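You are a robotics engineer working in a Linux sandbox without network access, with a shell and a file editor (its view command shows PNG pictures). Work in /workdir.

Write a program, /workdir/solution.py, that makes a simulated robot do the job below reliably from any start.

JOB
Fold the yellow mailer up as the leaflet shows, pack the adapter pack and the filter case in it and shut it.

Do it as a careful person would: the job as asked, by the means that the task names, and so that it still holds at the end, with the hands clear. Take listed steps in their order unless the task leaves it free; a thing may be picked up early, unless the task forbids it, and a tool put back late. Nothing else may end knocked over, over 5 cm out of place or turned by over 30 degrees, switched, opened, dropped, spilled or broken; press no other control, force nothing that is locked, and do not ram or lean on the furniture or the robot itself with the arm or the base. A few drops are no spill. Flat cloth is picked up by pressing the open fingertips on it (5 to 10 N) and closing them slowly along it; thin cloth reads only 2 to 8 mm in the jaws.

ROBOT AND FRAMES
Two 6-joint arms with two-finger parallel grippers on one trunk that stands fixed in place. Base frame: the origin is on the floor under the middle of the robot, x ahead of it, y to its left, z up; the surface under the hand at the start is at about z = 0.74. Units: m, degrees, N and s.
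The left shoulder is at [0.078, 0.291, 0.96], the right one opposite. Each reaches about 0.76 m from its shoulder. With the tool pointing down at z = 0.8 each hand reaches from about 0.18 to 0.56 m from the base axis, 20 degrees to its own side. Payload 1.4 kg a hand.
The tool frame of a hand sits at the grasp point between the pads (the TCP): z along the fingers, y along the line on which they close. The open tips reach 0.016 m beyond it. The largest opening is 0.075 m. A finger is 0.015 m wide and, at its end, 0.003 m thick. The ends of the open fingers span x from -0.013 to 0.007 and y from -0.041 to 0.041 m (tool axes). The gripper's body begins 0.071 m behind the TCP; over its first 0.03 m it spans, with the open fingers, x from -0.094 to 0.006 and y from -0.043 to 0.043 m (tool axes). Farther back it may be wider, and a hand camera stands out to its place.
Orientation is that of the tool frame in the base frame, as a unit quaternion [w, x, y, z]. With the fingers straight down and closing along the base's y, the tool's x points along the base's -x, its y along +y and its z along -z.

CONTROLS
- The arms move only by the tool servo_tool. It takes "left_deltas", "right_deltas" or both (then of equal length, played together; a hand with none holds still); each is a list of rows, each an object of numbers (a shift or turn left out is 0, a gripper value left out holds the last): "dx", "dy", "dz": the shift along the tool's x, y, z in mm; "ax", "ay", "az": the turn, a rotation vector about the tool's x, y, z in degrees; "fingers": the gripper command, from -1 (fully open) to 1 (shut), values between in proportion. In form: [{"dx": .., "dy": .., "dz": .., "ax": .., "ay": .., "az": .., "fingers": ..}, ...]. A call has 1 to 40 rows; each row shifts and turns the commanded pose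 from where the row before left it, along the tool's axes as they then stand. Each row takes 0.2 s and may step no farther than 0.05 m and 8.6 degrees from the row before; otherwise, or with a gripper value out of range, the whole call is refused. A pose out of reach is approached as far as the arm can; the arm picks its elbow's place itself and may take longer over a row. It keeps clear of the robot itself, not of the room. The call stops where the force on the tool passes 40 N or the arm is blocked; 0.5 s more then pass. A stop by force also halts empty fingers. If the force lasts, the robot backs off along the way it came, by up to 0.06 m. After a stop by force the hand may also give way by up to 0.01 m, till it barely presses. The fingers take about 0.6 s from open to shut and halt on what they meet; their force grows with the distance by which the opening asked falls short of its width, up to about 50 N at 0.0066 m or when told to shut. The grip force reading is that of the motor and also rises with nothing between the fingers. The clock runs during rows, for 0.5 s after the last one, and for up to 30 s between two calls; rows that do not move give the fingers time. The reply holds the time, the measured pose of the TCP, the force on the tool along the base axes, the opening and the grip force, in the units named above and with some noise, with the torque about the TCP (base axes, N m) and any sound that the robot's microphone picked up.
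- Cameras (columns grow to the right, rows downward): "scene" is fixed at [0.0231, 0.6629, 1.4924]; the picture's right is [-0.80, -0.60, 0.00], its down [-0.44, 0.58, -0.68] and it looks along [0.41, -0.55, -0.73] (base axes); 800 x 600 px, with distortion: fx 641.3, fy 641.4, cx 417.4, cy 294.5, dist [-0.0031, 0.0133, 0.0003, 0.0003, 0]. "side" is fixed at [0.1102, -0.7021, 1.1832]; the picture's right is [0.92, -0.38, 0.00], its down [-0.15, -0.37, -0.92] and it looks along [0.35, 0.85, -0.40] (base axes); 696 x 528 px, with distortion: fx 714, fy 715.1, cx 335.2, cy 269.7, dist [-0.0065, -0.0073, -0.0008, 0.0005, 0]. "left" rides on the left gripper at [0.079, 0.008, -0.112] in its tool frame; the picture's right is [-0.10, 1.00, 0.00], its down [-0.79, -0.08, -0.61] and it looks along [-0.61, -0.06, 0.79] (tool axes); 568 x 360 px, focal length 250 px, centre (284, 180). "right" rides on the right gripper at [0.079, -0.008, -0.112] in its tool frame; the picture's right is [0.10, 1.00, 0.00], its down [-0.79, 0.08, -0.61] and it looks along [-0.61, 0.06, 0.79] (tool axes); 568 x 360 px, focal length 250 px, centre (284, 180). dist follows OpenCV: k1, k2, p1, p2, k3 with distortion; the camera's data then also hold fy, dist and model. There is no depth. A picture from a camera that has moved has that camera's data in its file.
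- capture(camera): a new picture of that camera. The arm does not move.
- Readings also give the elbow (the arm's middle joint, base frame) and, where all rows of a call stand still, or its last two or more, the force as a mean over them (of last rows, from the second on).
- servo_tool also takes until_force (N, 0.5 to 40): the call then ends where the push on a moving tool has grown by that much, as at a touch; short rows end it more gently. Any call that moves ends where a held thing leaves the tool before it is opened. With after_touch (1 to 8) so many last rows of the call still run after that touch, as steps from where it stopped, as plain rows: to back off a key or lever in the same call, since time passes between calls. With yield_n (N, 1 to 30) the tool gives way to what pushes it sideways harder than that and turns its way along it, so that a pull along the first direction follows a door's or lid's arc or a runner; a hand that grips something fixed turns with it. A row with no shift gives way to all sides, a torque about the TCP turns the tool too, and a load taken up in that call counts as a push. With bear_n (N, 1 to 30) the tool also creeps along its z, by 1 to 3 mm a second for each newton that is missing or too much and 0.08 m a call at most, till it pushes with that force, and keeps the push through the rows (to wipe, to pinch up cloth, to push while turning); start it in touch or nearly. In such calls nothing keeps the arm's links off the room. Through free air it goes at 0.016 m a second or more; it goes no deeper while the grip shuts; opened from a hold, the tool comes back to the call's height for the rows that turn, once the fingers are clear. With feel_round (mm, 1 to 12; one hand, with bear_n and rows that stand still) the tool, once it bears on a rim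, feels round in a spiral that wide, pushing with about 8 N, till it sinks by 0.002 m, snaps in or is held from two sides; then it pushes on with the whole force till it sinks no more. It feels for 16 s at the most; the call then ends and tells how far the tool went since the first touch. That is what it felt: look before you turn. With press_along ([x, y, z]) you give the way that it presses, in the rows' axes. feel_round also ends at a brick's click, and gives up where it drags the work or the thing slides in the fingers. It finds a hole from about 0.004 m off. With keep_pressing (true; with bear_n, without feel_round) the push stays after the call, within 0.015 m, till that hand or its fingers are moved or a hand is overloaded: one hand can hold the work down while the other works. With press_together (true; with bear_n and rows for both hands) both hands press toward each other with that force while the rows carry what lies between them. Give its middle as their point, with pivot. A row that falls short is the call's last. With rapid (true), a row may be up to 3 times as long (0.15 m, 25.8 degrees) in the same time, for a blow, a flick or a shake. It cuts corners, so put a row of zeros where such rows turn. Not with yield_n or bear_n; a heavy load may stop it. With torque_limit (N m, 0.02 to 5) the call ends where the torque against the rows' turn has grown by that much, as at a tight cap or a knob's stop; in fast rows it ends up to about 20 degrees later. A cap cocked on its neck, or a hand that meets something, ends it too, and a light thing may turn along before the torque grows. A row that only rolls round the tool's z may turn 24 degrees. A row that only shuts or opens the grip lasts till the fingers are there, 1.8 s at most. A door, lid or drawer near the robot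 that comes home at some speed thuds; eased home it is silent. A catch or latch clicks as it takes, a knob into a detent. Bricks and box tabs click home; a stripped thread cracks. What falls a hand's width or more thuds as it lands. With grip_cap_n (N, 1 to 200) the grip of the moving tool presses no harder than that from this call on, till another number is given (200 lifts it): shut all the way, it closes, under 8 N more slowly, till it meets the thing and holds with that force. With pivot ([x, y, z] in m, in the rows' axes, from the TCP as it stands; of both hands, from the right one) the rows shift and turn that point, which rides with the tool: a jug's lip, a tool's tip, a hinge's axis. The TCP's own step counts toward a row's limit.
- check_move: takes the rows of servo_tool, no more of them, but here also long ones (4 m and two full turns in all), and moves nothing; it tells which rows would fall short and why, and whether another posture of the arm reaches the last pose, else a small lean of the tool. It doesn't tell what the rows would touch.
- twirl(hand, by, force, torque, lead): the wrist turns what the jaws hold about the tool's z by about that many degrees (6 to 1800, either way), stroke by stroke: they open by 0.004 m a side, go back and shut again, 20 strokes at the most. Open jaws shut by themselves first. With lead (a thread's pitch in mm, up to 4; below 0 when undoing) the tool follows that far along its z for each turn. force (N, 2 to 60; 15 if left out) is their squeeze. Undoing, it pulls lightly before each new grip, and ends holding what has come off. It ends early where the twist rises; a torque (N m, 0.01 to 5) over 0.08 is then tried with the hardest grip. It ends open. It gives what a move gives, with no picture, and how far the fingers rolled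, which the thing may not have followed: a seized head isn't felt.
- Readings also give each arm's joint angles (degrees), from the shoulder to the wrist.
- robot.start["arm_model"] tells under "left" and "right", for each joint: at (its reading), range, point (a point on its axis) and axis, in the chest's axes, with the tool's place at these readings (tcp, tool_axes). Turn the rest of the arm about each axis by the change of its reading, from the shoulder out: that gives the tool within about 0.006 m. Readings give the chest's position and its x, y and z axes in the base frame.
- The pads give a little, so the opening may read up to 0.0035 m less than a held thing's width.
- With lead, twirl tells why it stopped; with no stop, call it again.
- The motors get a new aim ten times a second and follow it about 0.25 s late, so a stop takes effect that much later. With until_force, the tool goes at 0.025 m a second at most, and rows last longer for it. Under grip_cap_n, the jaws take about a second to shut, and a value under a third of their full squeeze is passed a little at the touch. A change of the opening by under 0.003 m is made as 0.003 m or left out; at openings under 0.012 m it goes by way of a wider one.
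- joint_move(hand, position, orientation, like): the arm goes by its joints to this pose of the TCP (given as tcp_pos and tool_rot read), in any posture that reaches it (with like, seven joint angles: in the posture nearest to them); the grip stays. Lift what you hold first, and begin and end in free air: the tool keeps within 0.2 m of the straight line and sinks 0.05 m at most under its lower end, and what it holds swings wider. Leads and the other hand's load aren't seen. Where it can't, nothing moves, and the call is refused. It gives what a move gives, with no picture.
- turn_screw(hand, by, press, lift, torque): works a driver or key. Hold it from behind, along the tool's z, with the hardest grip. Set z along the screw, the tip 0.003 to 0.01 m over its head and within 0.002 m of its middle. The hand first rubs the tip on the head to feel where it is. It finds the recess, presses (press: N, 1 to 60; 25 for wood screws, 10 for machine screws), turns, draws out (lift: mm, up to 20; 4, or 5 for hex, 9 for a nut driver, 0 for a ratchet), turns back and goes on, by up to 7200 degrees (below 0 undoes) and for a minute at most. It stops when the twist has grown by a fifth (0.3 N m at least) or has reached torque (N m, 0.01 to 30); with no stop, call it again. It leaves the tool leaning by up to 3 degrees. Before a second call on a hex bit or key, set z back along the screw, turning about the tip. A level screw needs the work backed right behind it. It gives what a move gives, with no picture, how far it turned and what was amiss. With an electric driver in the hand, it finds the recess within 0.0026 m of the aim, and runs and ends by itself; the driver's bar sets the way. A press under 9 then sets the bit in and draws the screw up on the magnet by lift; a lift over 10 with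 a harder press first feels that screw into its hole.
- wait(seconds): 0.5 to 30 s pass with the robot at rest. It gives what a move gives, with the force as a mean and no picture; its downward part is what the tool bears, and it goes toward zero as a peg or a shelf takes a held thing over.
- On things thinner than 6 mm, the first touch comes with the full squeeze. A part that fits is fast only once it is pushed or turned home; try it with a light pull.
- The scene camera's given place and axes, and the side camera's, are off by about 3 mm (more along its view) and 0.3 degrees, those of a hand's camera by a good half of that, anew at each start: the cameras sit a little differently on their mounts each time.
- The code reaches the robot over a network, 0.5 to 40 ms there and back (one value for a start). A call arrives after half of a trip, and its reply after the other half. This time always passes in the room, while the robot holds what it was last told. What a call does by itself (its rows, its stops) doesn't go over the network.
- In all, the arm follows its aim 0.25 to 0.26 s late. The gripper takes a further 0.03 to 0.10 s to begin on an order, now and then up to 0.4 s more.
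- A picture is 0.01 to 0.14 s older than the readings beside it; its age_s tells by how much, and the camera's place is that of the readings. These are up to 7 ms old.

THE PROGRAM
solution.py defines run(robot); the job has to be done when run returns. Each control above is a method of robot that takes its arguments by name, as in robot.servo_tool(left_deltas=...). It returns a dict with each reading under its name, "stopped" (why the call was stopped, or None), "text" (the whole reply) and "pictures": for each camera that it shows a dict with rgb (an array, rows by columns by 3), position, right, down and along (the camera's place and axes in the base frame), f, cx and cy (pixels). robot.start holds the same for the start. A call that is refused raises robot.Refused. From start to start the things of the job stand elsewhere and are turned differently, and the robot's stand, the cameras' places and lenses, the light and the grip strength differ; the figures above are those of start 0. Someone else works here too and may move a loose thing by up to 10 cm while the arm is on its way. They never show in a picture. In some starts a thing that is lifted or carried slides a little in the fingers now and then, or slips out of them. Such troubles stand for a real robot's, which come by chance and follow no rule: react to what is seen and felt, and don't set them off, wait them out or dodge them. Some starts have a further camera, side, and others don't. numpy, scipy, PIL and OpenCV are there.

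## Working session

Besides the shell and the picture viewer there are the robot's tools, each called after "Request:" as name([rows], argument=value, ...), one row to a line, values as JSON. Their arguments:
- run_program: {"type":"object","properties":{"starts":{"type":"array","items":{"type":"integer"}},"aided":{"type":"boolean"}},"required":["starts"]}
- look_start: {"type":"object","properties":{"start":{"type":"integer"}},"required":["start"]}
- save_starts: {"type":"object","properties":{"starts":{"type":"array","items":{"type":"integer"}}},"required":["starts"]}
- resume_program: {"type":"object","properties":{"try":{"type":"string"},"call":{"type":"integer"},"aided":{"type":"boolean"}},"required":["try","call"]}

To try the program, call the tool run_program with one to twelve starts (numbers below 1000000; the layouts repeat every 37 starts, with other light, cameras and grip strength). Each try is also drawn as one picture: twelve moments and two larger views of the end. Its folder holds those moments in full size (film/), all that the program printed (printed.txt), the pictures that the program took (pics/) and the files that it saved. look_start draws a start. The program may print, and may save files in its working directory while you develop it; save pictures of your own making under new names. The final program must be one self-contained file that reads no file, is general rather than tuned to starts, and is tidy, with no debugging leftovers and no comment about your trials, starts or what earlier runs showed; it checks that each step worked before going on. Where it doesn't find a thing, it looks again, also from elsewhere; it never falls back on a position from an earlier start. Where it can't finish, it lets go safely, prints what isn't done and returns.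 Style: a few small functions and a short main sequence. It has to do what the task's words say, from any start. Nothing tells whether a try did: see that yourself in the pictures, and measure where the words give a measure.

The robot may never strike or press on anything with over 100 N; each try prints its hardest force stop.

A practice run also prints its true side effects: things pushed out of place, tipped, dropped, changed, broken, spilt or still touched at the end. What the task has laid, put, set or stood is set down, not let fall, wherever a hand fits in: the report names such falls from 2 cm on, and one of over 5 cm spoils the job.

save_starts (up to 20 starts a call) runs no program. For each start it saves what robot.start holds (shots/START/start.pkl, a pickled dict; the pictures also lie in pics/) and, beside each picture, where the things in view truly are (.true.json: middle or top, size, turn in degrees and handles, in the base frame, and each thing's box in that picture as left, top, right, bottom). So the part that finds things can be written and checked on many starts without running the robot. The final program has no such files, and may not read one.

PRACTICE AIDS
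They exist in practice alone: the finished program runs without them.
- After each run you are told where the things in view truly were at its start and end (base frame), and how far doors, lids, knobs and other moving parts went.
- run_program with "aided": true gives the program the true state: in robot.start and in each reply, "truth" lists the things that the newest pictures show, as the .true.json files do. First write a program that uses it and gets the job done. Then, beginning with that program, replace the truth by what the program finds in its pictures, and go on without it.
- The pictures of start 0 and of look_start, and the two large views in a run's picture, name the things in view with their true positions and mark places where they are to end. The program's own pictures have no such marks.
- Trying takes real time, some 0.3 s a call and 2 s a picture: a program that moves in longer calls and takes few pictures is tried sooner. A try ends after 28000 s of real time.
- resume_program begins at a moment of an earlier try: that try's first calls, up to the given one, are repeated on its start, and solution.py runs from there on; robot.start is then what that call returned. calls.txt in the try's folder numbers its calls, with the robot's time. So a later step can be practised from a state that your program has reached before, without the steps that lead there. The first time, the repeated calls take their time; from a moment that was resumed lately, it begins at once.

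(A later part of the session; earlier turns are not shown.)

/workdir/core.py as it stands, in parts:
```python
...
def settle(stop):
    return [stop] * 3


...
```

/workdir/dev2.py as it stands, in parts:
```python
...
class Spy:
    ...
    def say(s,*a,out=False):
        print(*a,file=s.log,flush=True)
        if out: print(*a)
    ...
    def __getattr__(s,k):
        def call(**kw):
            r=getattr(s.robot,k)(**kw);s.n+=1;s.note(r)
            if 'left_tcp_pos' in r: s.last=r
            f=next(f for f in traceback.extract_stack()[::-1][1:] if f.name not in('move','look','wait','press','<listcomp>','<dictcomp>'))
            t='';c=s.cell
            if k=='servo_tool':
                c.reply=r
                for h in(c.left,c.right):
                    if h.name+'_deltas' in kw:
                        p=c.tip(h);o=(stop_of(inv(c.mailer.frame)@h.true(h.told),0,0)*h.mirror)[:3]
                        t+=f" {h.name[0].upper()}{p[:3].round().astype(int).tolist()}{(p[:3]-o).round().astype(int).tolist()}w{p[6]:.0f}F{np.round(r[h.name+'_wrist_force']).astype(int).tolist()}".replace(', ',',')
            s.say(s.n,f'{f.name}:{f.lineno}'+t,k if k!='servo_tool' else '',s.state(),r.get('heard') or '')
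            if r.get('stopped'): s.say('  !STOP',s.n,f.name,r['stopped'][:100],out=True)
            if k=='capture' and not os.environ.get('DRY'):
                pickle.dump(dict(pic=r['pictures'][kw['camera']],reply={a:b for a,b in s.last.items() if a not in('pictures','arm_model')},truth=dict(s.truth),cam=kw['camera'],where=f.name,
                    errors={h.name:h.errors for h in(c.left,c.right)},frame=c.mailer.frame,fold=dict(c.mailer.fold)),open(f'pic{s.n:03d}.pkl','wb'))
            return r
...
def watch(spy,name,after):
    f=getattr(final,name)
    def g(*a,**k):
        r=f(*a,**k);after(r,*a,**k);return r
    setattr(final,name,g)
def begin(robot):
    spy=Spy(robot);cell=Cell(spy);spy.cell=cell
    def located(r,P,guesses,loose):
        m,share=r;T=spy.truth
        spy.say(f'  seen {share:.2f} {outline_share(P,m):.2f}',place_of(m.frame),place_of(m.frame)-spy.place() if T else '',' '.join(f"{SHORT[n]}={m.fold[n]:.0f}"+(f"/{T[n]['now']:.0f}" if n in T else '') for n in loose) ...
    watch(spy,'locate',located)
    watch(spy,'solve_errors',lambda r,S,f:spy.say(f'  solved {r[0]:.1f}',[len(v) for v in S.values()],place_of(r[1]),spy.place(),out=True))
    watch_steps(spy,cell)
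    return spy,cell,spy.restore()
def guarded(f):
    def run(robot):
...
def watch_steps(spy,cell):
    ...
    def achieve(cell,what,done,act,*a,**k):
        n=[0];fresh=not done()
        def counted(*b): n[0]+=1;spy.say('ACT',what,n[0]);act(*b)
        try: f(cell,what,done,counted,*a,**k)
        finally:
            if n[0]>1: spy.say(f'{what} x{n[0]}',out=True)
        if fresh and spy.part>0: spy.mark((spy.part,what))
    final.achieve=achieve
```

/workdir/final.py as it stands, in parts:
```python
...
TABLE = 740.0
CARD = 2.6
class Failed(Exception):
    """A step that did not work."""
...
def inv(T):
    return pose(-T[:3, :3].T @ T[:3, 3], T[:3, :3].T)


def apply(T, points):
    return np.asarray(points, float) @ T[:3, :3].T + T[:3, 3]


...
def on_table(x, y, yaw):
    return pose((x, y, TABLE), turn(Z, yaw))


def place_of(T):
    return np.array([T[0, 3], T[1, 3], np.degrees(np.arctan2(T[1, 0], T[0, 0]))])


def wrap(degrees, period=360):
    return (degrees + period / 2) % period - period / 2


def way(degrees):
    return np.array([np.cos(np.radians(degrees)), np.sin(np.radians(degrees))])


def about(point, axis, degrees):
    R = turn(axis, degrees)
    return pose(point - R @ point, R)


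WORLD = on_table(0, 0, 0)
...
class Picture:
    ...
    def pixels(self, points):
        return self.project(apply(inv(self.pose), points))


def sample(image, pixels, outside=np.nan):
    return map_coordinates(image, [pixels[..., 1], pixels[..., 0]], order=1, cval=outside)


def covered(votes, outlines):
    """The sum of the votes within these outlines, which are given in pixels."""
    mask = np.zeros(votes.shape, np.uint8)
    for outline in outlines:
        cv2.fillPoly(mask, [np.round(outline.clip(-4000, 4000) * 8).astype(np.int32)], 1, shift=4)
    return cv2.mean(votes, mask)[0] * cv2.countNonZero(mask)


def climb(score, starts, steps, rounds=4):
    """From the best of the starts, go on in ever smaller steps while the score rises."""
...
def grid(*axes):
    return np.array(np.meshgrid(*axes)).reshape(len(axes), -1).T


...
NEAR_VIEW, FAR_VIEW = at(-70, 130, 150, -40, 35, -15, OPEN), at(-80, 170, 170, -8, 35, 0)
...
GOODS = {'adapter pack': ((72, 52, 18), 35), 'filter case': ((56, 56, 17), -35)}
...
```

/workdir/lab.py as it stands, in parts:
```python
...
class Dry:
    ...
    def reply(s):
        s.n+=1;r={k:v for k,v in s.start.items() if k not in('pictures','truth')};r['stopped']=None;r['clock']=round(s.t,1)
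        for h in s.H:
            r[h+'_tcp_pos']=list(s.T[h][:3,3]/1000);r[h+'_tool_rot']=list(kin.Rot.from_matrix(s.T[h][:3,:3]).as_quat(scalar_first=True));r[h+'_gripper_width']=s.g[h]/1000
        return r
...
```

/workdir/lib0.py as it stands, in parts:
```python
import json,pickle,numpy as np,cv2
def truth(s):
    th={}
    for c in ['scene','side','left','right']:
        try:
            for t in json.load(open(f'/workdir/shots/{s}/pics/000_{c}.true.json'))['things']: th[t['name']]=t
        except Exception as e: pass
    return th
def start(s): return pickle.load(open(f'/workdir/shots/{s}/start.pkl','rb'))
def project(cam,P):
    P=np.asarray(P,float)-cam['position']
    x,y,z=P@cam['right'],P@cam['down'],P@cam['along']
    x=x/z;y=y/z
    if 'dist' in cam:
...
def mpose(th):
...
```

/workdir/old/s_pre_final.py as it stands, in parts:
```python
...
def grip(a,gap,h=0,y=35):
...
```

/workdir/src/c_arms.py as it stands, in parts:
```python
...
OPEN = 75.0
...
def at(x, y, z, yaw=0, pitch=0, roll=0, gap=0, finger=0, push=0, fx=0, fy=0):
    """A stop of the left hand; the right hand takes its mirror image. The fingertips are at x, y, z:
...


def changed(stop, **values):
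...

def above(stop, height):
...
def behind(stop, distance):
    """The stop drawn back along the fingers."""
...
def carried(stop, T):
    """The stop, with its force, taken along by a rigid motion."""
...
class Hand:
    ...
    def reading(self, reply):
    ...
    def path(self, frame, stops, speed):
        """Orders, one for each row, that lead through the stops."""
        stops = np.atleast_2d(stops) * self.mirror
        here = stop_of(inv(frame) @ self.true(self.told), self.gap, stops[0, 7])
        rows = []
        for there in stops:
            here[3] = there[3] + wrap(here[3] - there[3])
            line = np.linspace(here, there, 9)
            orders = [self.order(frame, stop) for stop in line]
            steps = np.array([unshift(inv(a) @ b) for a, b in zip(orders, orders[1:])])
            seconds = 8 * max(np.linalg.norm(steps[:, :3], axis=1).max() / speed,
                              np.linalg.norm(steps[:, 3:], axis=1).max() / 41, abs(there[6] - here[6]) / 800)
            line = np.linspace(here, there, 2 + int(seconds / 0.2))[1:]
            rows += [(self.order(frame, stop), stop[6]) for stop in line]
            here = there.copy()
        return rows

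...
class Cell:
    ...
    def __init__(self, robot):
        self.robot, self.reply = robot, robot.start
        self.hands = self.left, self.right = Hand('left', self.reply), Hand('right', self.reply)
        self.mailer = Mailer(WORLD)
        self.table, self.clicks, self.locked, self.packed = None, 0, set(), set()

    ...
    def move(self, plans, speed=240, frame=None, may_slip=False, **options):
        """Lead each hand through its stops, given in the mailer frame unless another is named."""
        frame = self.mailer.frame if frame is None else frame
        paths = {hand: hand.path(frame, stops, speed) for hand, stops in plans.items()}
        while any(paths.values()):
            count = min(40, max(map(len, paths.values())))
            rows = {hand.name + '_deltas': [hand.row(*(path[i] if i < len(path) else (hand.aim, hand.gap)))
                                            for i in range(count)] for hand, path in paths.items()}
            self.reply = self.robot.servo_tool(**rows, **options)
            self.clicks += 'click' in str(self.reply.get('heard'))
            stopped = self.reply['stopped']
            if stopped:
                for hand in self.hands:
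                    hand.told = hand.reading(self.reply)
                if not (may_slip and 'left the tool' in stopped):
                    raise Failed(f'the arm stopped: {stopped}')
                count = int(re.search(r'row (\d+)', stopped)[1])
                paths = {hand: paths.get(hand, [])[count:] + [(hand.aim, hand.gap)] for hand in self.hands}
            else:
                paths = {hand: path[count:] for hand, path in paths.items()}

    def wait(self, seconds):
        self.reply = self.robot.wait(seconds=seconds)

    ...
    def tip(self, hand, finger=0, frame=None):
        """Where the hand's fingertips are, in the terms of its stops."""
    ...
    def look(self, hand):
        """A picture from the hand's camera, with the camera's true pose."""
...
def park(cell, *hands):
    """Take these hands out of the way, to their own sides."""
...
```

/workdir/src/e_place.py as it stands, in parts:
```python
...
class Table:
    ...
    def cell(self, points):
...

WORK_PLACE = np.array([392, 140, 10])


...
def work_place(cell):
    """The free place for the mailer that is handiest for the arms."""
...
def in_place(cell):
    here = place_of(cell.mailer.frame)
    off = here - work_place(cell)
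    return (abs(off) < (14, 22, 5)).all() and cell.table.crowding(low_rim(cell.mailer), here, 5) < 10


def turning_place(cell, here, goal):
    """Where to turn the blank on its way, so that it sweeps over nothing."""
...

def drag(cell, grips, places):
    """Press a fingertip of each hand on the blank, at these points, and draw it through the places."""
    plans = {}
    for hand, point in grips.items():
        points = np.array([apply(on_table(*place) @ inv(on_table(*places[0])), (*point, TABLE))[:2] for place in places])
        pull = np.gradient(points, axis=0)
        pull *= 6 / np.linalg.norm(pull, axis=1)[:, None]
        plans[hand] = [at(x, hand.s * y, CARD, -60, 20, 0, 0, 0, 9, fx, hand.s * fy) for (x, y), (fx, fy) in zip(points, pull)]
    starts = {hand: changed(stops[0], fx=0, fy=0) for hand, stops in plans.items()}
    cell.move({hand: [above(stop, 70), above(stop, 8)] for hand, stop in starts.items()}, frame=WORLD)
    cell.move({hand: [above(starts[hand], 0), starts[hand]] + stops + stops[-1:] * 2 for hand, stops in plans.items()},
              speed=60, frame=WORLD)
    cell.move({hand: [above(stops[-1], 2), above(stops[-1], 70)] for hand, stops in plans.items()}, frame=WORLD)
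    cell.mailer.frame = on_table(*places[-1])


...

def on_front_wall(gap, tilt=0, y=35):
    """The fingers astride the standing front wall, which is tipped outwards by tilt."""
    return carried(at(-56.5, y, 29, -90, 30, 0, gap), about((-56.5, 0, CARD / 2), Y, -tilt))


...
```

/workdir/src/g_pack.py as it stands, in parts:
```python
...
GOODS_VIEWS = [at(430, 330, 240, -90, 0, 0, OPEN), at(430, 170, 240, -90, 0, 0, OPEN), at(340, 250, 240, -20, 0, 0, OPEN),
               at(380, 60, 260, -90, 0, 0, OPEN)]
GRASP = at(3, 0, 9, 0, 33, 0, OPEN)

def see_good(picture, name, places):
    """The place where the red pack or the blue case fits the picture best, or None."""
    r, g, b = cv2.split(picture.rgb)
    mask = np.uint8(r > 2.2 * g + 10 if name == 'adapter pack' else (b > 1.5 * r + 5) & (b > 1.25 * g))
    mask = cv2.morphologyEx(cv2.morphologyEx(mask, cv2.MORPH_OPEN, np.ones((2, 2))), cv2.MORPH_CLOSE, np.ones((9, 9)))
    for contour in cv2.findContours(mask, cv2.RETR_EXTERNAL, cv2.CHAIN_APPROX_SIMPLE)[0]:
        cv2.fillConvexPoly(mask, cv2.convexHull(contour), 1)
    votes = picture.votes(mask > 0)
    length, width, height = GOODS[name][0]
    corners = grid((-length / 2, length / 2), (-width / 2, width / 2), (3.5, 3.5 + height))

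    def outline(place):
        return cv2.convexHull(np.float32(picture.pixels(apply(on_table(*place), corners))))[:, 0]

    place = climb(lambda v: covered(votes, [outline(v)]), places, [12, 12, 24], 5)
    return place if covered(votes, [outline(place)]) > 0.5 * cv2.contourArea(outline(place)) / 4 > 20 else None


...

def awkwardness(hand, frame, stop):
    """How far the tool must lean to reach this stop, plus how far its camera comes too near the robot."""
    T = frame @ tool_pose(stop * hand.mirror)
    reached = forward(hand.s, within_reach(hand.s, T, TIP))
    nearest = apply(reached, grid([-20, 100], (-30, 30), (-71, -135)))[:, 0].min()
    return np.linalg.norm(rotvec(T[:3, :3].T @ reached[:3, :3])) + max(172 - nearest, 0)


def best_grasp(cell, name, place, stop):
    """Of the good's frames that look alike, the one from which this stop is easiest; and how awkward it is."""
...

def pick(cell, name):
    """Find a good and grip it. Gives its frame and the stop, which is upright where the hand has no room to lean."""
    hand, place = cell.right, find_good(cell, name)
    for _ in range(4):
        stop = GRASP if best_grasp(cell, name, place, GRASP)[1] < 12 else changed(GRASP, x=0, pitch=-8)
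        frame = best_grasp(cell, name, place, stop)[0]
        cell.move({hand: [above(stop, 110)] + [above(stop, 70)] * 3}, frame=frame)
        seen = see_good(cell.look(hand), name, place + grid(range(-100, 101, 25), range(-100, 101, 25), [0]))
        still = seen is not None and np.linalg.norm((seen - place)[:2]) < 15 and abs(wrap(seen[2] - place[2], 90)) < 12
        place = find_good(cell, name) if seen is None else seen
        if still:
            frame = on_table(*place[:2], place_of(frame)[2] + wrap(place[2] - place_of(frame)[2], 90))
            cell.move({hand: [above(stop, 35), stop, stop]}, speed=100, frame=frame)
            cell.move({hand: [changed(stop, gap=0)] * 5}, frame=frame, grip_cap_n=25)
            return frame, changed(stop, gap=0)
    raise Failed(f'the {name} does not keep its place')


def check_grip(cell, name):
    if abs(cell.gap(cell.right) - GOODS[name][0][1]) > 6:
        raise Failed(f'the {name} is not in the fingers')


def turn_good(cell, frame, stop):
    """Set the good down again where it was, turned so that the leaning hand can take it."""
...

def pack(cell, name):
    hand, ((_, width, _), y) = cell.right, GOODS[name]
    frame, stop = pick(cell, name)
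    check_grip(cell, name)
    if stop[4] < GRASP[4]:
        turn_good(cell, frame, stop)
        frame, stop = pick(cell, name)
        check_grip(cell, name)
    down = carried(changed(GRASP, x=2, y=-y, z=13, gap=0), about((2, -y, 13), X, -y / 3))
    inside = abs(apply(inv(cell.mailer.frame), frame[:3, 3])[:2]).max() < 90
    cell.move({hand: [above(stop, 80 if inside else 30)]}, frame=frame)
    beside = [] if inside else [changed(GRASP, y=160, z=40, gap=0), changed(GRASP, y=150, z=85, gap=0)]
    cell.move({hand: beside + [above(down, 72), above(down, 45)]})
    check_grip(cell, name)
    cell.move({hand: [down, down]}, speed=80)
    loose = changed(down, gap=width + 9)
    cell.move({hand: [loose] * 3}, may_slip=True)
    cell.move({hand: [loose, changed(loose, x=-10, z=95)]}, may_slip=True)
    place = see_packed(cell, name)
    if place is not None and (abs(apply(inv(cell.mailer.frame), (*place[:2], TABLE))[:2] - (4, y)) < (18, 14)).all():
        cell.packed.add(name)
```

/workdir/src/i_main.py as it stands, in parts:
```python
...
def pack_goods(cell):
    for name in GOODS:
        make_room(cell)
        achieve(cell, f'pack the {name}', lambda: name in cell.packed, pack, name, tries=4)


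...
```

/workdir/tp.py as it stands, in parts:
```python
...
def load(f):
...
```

View /workdir/v/a.png

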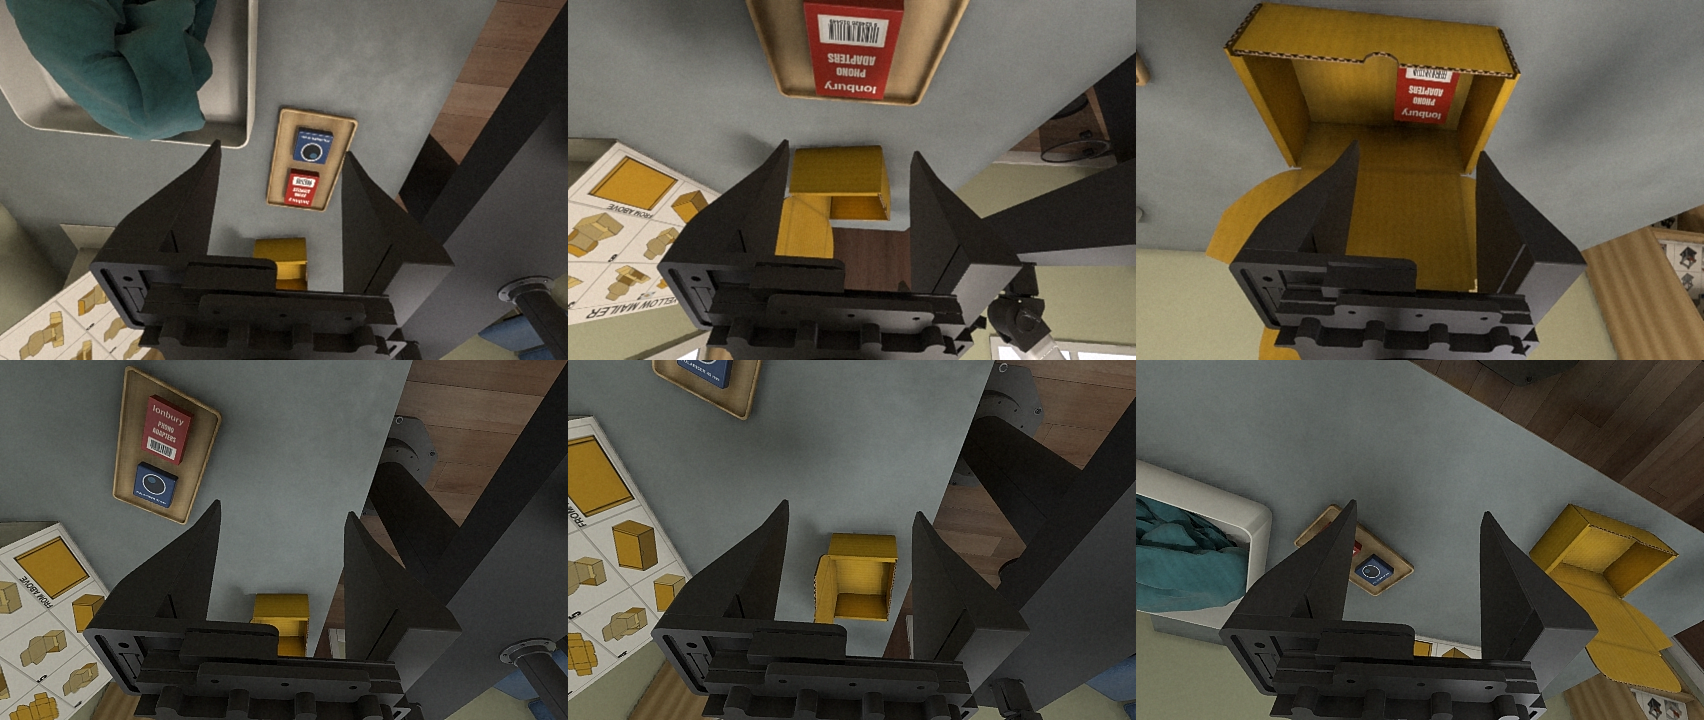

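```bash
cd /workdir && ls shots | tr '\n' ' '; cat > t_col.py <<'E'
from tp import *
import lib0,os
out={k:[] for k in GOODS};crops=[]
for n in sorted(map(int,os.listdir('shots'))):
    s=pickle.load(open(f'shots/{n}/start.pkl','rb'));t=lib0.truth(n)
    for cam,d in s['pictures'].items():
        p=Picture(d)
        for k,((L,W,H),_) in GOODS.items():
            if k not in t: continue
            T=on_table(t[k]['centre'][0]*1000,t[k]['centre'][1]*1000,t[k]['yaw']+90)
            P=apply(T,grid(np.linspace(-.4,.4,12)*L,np.linspace(-.4,.4,12)*W,[21.]))
            if cam in('left','right') or apply(inv(p.pose),P)[:,2].min()<50: continue
            px=p.pixels(P);c=np.stack([sample(c,px) for c in cv2.split(p.rgb)],-1)
            if np.isnan(c).any(): continue
            key=(c[:,0]-c[:,1]) if k[0]=='a' else c[:,2]-c[:,0]
            m=np.median(c[key>=np.median(key)],0)
            if key.max()>15: out[k].append((n,cam,m))
for k,v in out.items():
    M=np.array([x[2] for x in v]);print(k,len(M))
    for name,q in (('r/g',M[:,0]/M[:,1]),('b/g',M[:,2]/M[:,1]),('b/r',M[:,2]/M[:,0]),('max',M.max(1))): print(' ',name,np.round(np.percentile(q,[0,5,25,50,75,95,100]),2).tolist())
p,d=load('runs/071_start2/pic218.pkl');print(p.rgb[65:75,150:156].mean((0,1)),p.rgb[108:112,140:146].mean((0,1)),p.rgb[20:40,430:440].mean((0,1)))
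E
python t_col.py
```

```text
0 1 10 11 12 13 14 15 16 17 18 19 2 20 21 22 23 24 25 26 27 28 29 3 30 31 32 33 34 35 36 4 5 6 7 8 9 adapter pack 73
  r/g [0.99, 1.32, 1.78, 2.23, 2.61, 3.02, 3.28]
  b/g [0.76, 0.78, 0.82, 0.87, 0.92, 1.0, 1.05]
  b/r [0.24, 0.27, 0.33, 0.4, 0.51, 0.76, 1.04]
  max [38.54, 113.93, 137.58, 148.54, 167.21, 195.86, 213.2]
filter case 72
  r/g [0.58, 0.65, 0.72, 0.78, 0.84, 0.93, 0.97]
  b/g [1.04, 1.08, 1.25, 1.36, 1.47, 1.67, 1.74]
  b/r [1.1, 1.17, 1.5, 1.73, 2.03, 2.52, 2.99]
  max [43.97, 71.07, 87.01, 95.85, 113.08, 134.4, 154.23]
[113.   71.3  68.8] [49.9 61.6 83.9] [86.3 73.3 61.6]
```

```bash
cd /workdir && python - <<'E'
from tp import *
import lib0
ims=[]
for n in range(36):
    s=pickle.load(open(f'shots/{n}/start.pkl','rb'));t=lib0.truth(n);d=s['pictures']['scene'];p=Picture(d)
    P=np.dstack([*np.meshgrid(np.arange(800,150,-2.5),np.arange(100,-600,-2.5),indexing='ij'),np.full((260,280),750.)])
    px=p.pixels(P).astype(np.float32);im=cv2.remap(np.asarray(d['rgb'])[...,::-1],px[...,0],px[...,1],cv2.INTER_LINEAR)
    cv2.putText(im,str(n),(3,18),0,.6,(255,255,255),2);ims.append(cv2.resize(im,(210,195),interpolation=cv2.INTER_AREA))
cv2.imwrite('v/a.png',np.vstack([np.hstack(ims[i:i+9]) for i in range(0,36,9)]))
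E
```

```text
(no output)
```

View /workdir/v/a.png

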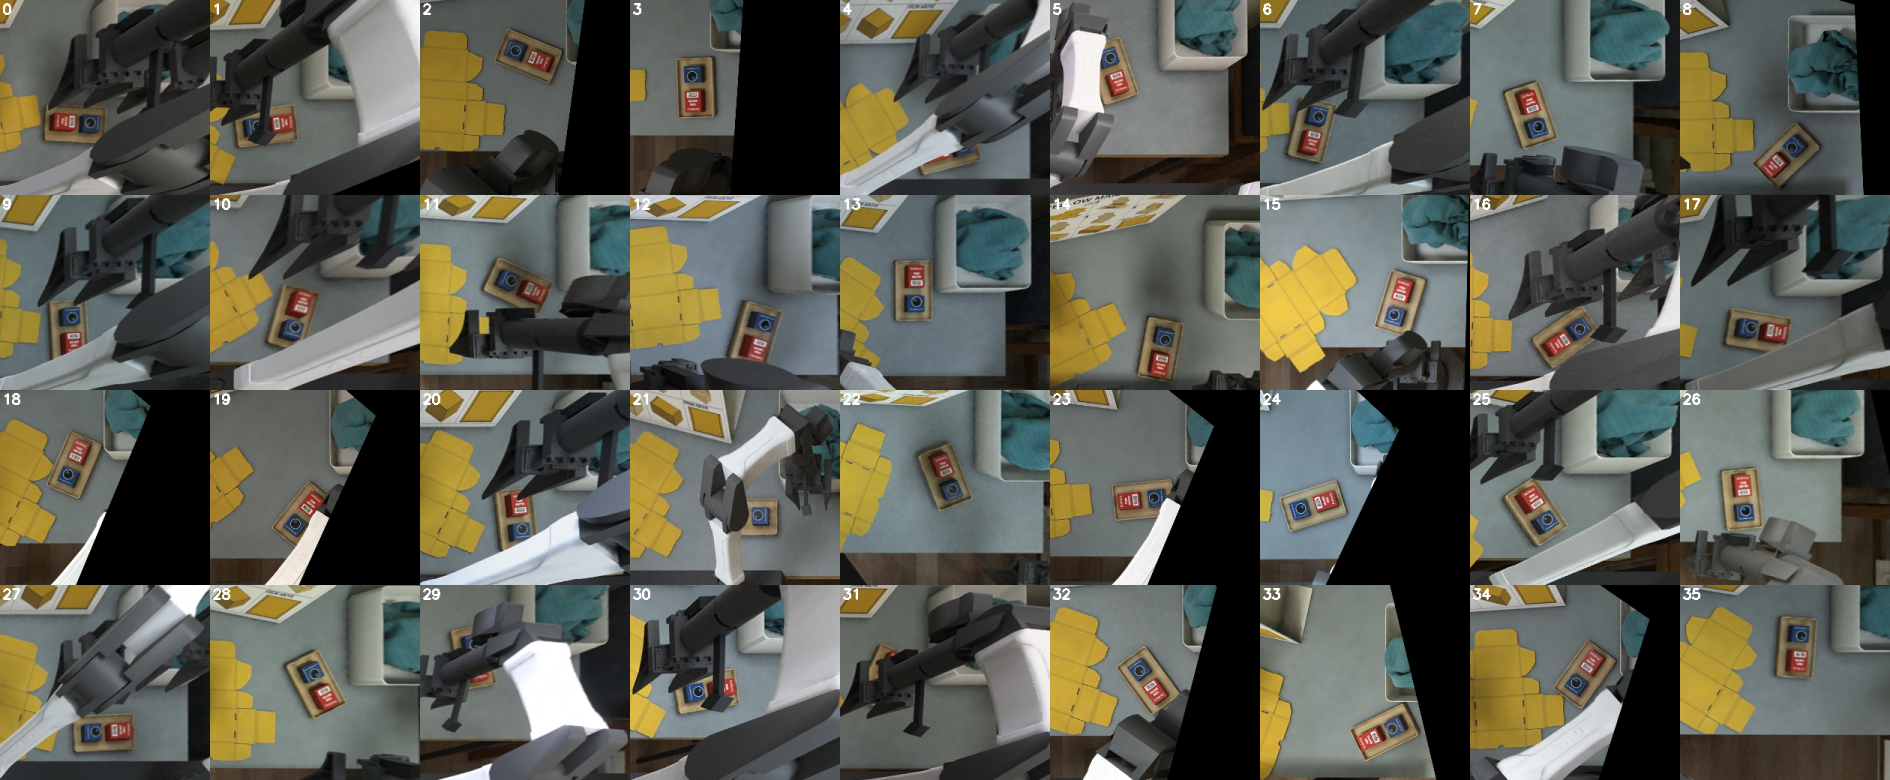

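```bash
cd /workdir && python - <<'E'
import re
def sub(f,a,b):
    s=open(f).read();assert s.count(a)==1,(f,a,s.count(a));open(f,'w').write(s.replace(a,b))
sub('src/c_arms.py',"""        rows = []
        for there in stops:
            here[3] = there[3] + wrap(here[3] - there[3])
""","""        heading, rows = place_of(frame)[2], []
        for there in stops:
            here[3] = there[3] + wrap(here[3] + heading) - wrap(there[3] + heading)
""")
sub('src/c_arms.py',"""            stopped = self.reply['stopped']
            if stopped:
""","""            stopped = self.reply['stopped']
            if 'out of reach' in self.reply['text'] and not stopped:
                self.settle(*paths)
                raise Failed('a pose is out of reach')
            if stopped:
""")
sub('src/c_arms.py',"""    def wait(self, seconds):
""","""    def settle(self, *hands):
        \"\"\"Tell these arms to stay where they have got to.\"\"\"
        for hand in hands:
            hand.told = hand.reading(self.reply)
            self.reply = self.robot.joint_move(hand=hand.name, position=self.reply[hand.name + '_tcp_pos'],
                                               orientation=self.reply[hand.name + '_tool_rot'],
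                                               like=self.reply[hand.name + '_joint angles'])

    def wait(self, seconds):
""")
s=open('src/e_place.py').read()
a=s.index('def drag(');b=s.index('def on_front_wall')
s=s[:a]+'''def drag(cell, grips, motion):
    """Press a fingertip of each hand on the blank, at these points, and shift or turn it.
    The stroke goes a little farther than the blank is to go, since the soft arms lag."""
    here, plans = place_of(cell.mailer.frame), {}
    travel = np.linalg.norm(motion * (1, 1, np.radians(GRIP_RADIUS)))
    stroke = np.linspace(0, motion * (1 + 15 / travel), 3 + int(abs(motion[2]) / 6))
    for hand, point in grips.items():
        points = np.array([apply(on_table(*here + step) @ inv(on_table(*here)), (*point, TABLE))[:2] for step in stroke])
        pull = np.gradient(points, axis=0)
        pull *= 6 / np.linalg.norm(pull, axis=1)[:, None]
        plans[hand] = [at(x, hand.s * y, CARD, -65 + hand.s * turned, 20, 0, 0, 0, 9, fx, hand.s * fy)
                       for (x, y), (fx, fy), turned in zip(points, pull, stroke[:, 2] - stroke[-1, 2] / 2)]
    starts = {hand: changed(stops[0], fx=0, fy=0) for hand, stops in plans.items()}
    cell.move({hand: [above(stop, 70), above(stop, 8)] for hand, stop in starts.items()}, frame=WORLD)
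    cell.move({hand: [above(starts[hand], 0), starts[hand]] + stops + stops[-1:] * 2 for hand, stops in plans.items()},
              speed=60, frame=WORLD)
    ends = {hand: cell.tip(hand, frame=WORLD) for hand in plans}
    cell.move({hand: [changed(stop, z=CARD + 2), above(stop, 70)] for hand, stop in ends.items()}, frame=WORLD)
    cell.mailer.frame = on_table(*here + motion)


def move_blank(cell):
    """One stroke towards the work place: one hand shifts the flat blank, two hands turn it."""
    here, goal = place_of(cell.mailer.frame), work_place(cell)
    by = wrap(goal[2] - here[2])
    askew = abs(by) >= PLAY[2]
    target = turning_place(cell, here, np.r_[goal[:2], here[2] + by]) if askew else goal[:2]
    if askew and np.linalg.norm(target - here[:2]) < 25:
        by = np.clip(by, -55, 55)
        grips = {hand: here[:2] + hand.s * GRIP_RADIUS * way(100 - by / 2 - 4 * np.sign(by)) for hand in cell.hands}
        drag(cell, grips, np.array([0, 0, by]))
    else:
        park(cell, cell.right)
        drag(cell, {cell.left: here[:2]}, np.r_[target - here[:2], 0])


'''+s[b:]
s=s.replace("WORK_PLACE = np.array([392, 140, 10])\n","WORK_PLACE, PLAY = np.array([392, 140, 10]), np.array([14, 22, 5])\nGRIP_RADIUS = 95\n").replace("(abs(off) < (14, 22, 5))","(abs(off) < PLAY)")
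open('src/e_place.py','w').write(s)

s=open('src/g_pack.py').read()
a=s.index('def see_good(');b=s.index('def awkwardness')
s=s[:a]+'''def good_corners(name):
    length, width, height = GOODS[name][0]
    return grid((-length / 2, length / 2), (-width / 2, width / 2), (3.5, 3.5 + height))


def colour_votes(picture, name):
    """Votes for the pack's red or the case's blue, with the grey table taken as the measure of the light."""
    colours = picture.rgb[~picture.dark]
    r, g, b = np.moveaxis(picture.rgb / np.median(colours[np.ptp(colours, axis=1) < 0.3 * colours.max(1)], 0), -1, 0)
    if name == 'adapter pack':
        mask = (r > 1.3 * g + 0.05) & (r - g > 3 * abs(g - b))
    else:
        mask = b > 1.12 * np.maximum(r, g) + 0.04
    mask = cv2.morphologyEx(np.uint8(mask), cv2.MORPH_OPEN, np.ones((2, 2)))
    mask = cv2.morphologyEx(mask, cv2.MORPH_CLOSE, np.ones((9, 9)))
    for contour in cv2.findContours(mask, cv2.RETR_EXTERNAL, cv2.CHAIN_APPROX_SIMPLE)[0]:
        cv2.fillConvexPoly(mask, cv2.convexHull(contour), 1)
    return np.where(mask, 1, -1).astype(np.float32)[::2, ::2].copy()


def see_good(picture, name, places):
    """The place where a patch of the good's colour, and of its size, lies in the picture; or None."""
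    def outline(place, scale=1):
        return cv2.convexHull(np.float32(picture.pixels(apply(on_table(*place), good_corners(name) * (scale, scale, 1)))))[:, 0]

    def score(place):
        within = covered(votes, [outline(place)])
        return (within - 2 * (covered(hits, [outline(place, 1.4)]) - covered(hits, [outline(place)]))) / area(place)

    def area(place):
        return 10 + cv2.contourArea(outline(place)) / 4

    votes = colour_votes(picture, name)
    hits = votes.clip(0)
    place = climb(score, places, [12, 12, 24], 5)
    return place if score(place) > 0.5 else None


def see_packed(cell, name):
    """Look into the mailer: the place of this good if it is there, or None."""
    view = at(-20, 10, 130, -90, -8, 0, OPEN)
    cell.move({cell.left: [changed(view, x=-40, y=110)] + [view] * 3})
    picture = cell.look(cell.left)
    cell.move({cell.left: [changed(view, x=-40, y=110), FAR_VIEW]})
    return see_good(picture, name, [place_of(cell.mailer.frame @ on_table(*v))
                                    for v in grid((-20, 0, 20), range(-50, 51, 20), range(0, 180, 45))])


def find_good(cell, name):
    places = grid(range(cell.table.edge + 20, 720, 15), range(-480, 100, 15), [0])
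    for view in GOODS_VIEWS:
        cell.move({cell.right: [view] * 3}, frame=WORLD)
        place = see_good(cell.look(cell.right), name, places)
        if place is not None:
            return place
    raise Failed(f'the {name} is not to be found')


'''+s[b:]
a=s.index('def pick(');b=s.index('def check_grip')
s=s[:a]+'''def grip(cell, name, frame, stop):
    cell.move({cell.right: [above(stop, 35), stop, stop]}, speed=100, frame=frame)
    cell.move({cell.right: [changed(stop, gap=0)] * 5}, frame=frame, grip_cap_n=25)
    check_grip(cell, name)
    return frame, changed(stop, gap=0)


def pick(cell, name):
    """Find a good and grip it. Gives its frame and the stop, which is upright where the hand has no room to lean."""
    hand, place = cell.right, find_good(cell, name)
    for _ in range(4):
        stop = GRASP if best_grasp(cell, name, place, GRASP)[1] < 12 else changed(GRASP, x=0, pitch=-8)
        frame = best_grasp(cell, name, place, stop)[0]
        view = behind(changed(stop, pitch=min(stop[4], 10)), 100)
        cell.move({hand: [above(view, 30)] + [view] * 3}, frame=frame)
        seen = see_good(cell.look(hand), name, place + grid(range(-100, 101, 20), range(-100, 101, 20), (0, 45, 90)))
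        still = seen is not None and np.linalg.norm((seen - place)[:2]) < 15 and abs(wrap(seen[2] - place[2], 90)) < 12
        place = find_good(cell, name) if seen is None else seen
        if still:
            return grip(cell, name, on_table(*place[:2], place_of(frame)[2] + wrap(place[2] - place_of(frame)[2], 90)), stop)
    raise Failed(f'the {name} does not keep its place')


'''+s[b:]
a=s.index('def pack(')
s=s[:a]+'''def fetch(cell, name):
    """Take a good from the table and bring it to the mailer's side, low down."""
    frame, stop = pick(cell, name)
    if stop[4] < GRASP[4]:
        turn_good(cell, frame, stop)
        frame, stop = pick(cell, name)
    cell.move({cell.right: [above(stop, 30)]}, frame=frame)
    cell.move({cell.right: [changed(GRASP, y=160, z=40, gap=0), changed(GRASP, y=150, z=85, gap=0)]})


def take_up_again(cell, name, place):
    """Lift a good that lies in the mailer, but in the way of the lid's flaps."""
    askew = wrap(place[2] - place_of(cell.mailer.frame)[2], 180 if name == 'adapter pack' else 90)
    if abs(askew) > 35:
        raise Failed(f'the {name} lies crosswise in the mailer')
    frame, stop = on_table(*place[:2], place_of(cell.mailer.frame)[2] + askew), changed(GRASP, gap=GOODS[name][0][1] + 14)
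    cell.move({cell.right: [changed(stop, x=-20, y=150, z=100)]})
    cell.move({cell.right: [above(stop, 80)]}, frame=frame)
    cell.move({cell.right: [above(grip(cell, name, frame, stop)[1], 30)]}, speed=80, frame=frame)


def pack(cell, name):
    hand, ((_, width, _), y) = cell.right, GOODS[name]
    if cell.inside.get(name) is None:
        fetch(cell, name)
    else:
        take_up_again(cell, name, cell.inside[name])
    down = carried(changed(GRASP, x=5, y=-y, z=13, gap=0), about((5, -y, 13), X, -y / 3))
    cell.move({hand: [above(down, 72), above(down, 45)]})
    check_grip(cell, name)
    cell.move({hand: [down, down]}, speed=80)
    loose = changed(down, gap=width + 9)
    cell.move({hand: [loose] * 3}, may_slip=True)
    cell.move({hand: [loose, changed(loose, x=-10, z=95), changed(GRASP, x=-30, y=150, z=120)]}, may_slip=True)


def is_packed(cell, name):
    """Look whether the good lies in the mailer, clear of where the lid's flaps will go."""
    place = cell.inside[name] = see_packed(cell, name)
    if place is None:
        return False
    x, y, _ = apply(inv(cell.mailer.frame) @ on_table(*place), good_corners(name)).T
    return x.min() > -48 and x.max() < 62 and abs(y).max() < 76
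'''
open('src/g_pack.py','w').write(s)
sub('src/c_arms.py',"self.table, self.clicks, self.locked, self.packed = None, 0, set(), set()","self.table, self.clicks, self.locked, self.inside = None, 0, set(), {}")
sub('src/i_main.py',"lambda: name in cell.packed, pack","lambda: is_packed(cell, name), pack")
sub('dev2.py',"            if r.get('stopped')","            for e in r:\n                if 'reach' in e or 'clear' in e: s.say('  !KEY',s.n,f.name,e,str(r[e])[:100],out=True)\n            if r.get('stopped')")
sub('dev2.py',"n=[0];fresh=not done()","n=[0]")
sub('dev2.py',"if fresh and spy.part>0","if n[0] and spy.part>0")
sub('dev2.py',"    watch(spy,'locate',located)\n","""    watch(spy,'locate',located)
    def good(r,p,name,places):
        t=spy.truth.get(name);spy.say('  good',name[:3],r,np.array([t['centre'][0]*1000,t['centre'][1]*1000,t['yaw']+90]) if t else '')
    watch(spy,'see_good',good)
""")
E
python build.py
cat > t_good.py <<'E'
from tp import *
import lib0,env
for n in range(37):
    s=pickle.load(open(f'shots/{n}/start.pkl','rb'));t=lib0.truth(n);o=[]
    for cam in('right','scene'):
        p=Picture(s['pictures'][cam])
        for k in GOODS:
            g=np.array([t[k]['centre'][0]*1000,t[k]['centre'][1]*1000,t[k]['yaw']+90]);t0=time.time()
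            r=see_good(p,k,grid(range(env.EDGE[n]+20,720,15),range(-480,100,15),[0]))
            px=p.pixels(apply(on_table(*g),good_corners(k)));vis=np.nan_to_num(sample(p.unhidden,px,0)).mean()
            o.append(f'{cam[0]}{k[0]} '+(f'None({vis:.1f})' if r is None else f'{np.linalg.norm((r-g)[:2]):.0f}mm{wrap(r[2]-g[2],180 if k[0]=="a" else 90):+.0f}'))
    print(n,*[x.ljust(14) for x in o],f'{time.time()-t0:.1f}s')
E
python t_good.py
```

```text
0 ra 11mm-9      rf 21mm-15     sa None(1.0)   sf None(0.7)   0.8s
1 ra 5mm-1       rf None(0.8)   sa None(0.6)   sf None(0.4)   0.8s
2 ra None(0.6)   rf None(0.1)   sa 5mm-0       sf 6mm-2       0.7s
3 ra 15mm-2      rf None(1.0)   sa 5mm-2       sf 6mm-2       0.6s
4 ra None(0.5)   rf 17mm+4      sa None(0.9)   sf None(0.6)   0.9s
5 ra None(1.0)   rf None(1.0)   sa 8mm+0       sf None(1.0)   0.7s
6 ra 11mm-4      rf None(0.9)   sa 11mm-4      sf None(0.5)   0.8s
7 ra 57mm-8      rf None(0.6)   sa 6mm-6       sf None(1.0)   0.7s
8 ra 7mm-2       rf 5mm-2       sa 8mm-2       sf None(0.7)   0.9s
9 ra 23mm+2      rf None(1.0)   sa 1mm-6       sf None(0.8)   0.8s
10 ra 12mm+6      rf 7mm+1       sa 18mm-5      sf None(0.7)   0.7s
11 ra 16mm-2      rf 27mm-5      sa None(0.8)   sf None(0.5)   0.8s
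12 ra 3mm-1       rf 4mm+5       sa 11mm+0      sf None(0.7)   0.9s
13 ra 6mm+14      rf None(1.0)   sa 10mm+0      sf 9mm+6       0.8s
14 ra 6mm-2       rf 7mm-2       sa 11mm-2      sf None(0.9)   1.0s
15 ra None(1.0)   rf None(1.0)   sa 1mm-2       sf 2mm+5       0.7s
16 ra None(0.5)   rf 12mm+2      sa 6mm-7       sf 4mm-10      0.8s
17 ra 18mm+0      rf None(1.0)   sa 10mm-2      sf None(0.8)   0.8s
18 ra None(1.0)   rf None(1.0)   sa 7mm+2       sf 2mm-1       0.8s
19 ra 25mm+3      rf None(1.0)   sa 3mm+0       sf 4mm+3       0.9s
20 ra 14mm+0      rf 11mm+0      sa 11mm-4      sf None(0.8)   0.8s
21 ra None(1.0)   rf 6mm+0       sa None(0.5)   sf 10mm+10     0.9s
22 ra 8mm+3       rf None(0.8)   sa 8mm+3       sf None(0.6)   0.7s
23 ra 16mm-2      rf 13mm+0      sa None(1.0)   sf 4mm+0       0.8s
24 ra None(1.0)   rf 37mm+1      sa 6mm-2       sf 4mm+4       0.8s
25 ra None(1.0)   rf None(1.0)   sa 2mm-8       sf None(0.5)   0.7s
26 ra 15mm+1      rf None(1.0)   sa 2mm+1       sf 7mm-5       0.7s
27 ra None(1.0)   rf 16mm-3      sa None(1.0)   sf None(1.0)   0.9s
28 ra 22mm+9      rf None(0.2)   sa 13mm-2      sf None(0.9)   0.9s
29 ra 29mm-4      rf None(1.0)   sa None(0.6)   sf None(0.5)   0.7s
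30 ra 20mm-3      rf None(1.0)   sa None(0.4)   sf 10mm+8      0.7s
31 ra 16mm+1      rf None(0.9)   sa None(0.2)   sf None(0.0)   1.0s
32 ra 19mm+0      rf None(1.0)   sa 4mm+0       sf 6mm-3       0.7s
33 ra 15mm-2      rf 11mm-0      sa 6mm+1       sf 9mm+1       1.0s
34 ra None(1.0)   rf None(1.0)   sa 9mm+0       sf 11mm+0      0.9s
35 ra None(1.0)   rf None(0.9)   sa 3mm+4       sf None(0.5)   0.7s
36 ra None(1.0)   rf None(1.0)   sa 9mm+2       sf None(0.8)   0.7s
```

```bash
cd /workdir && cat > t_good2.py <<'E'
from tp import *
import lib0,env
ims=[]
for n in (3,5,9,13,15,17,18,19,25,26,29,30,32,34,35,36):
    s=pickle.load(open(f'shots/{n}/start.pkl','rb'));t=lib0.truth(n)
    p=Picture(s['pictures']['right']);g=(np.array(t['filter case']['centre'])+t['adapter pack']['centre'])*500
    u,v=p.pixels(g[None])[0].astype(int);im=p.rgb[...,::-1].astype(np.uint8)
    m=np.dstack([cv2.resize(colour_votes(p,k),(568,360),interpolation=0)*127+127 for k in('filter case','filter case','adapter pack')]).astype(np.uint8)
    c=lambda a:cv2.copyMakeBorder(a,300,300,300,300,0)[v+240:v+360,u+240:u+360]
    ims.append(cv2.resize(np.vstack([c(im),c(m)]),None,fx=1.7,fy=1.7))
cv2.imwrite('v/a.png',np.vstack([np.hstack(ims[:8]),np.hstack(ims[8:])]))
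E
python t_good2.py
```

```text
(no output)
```

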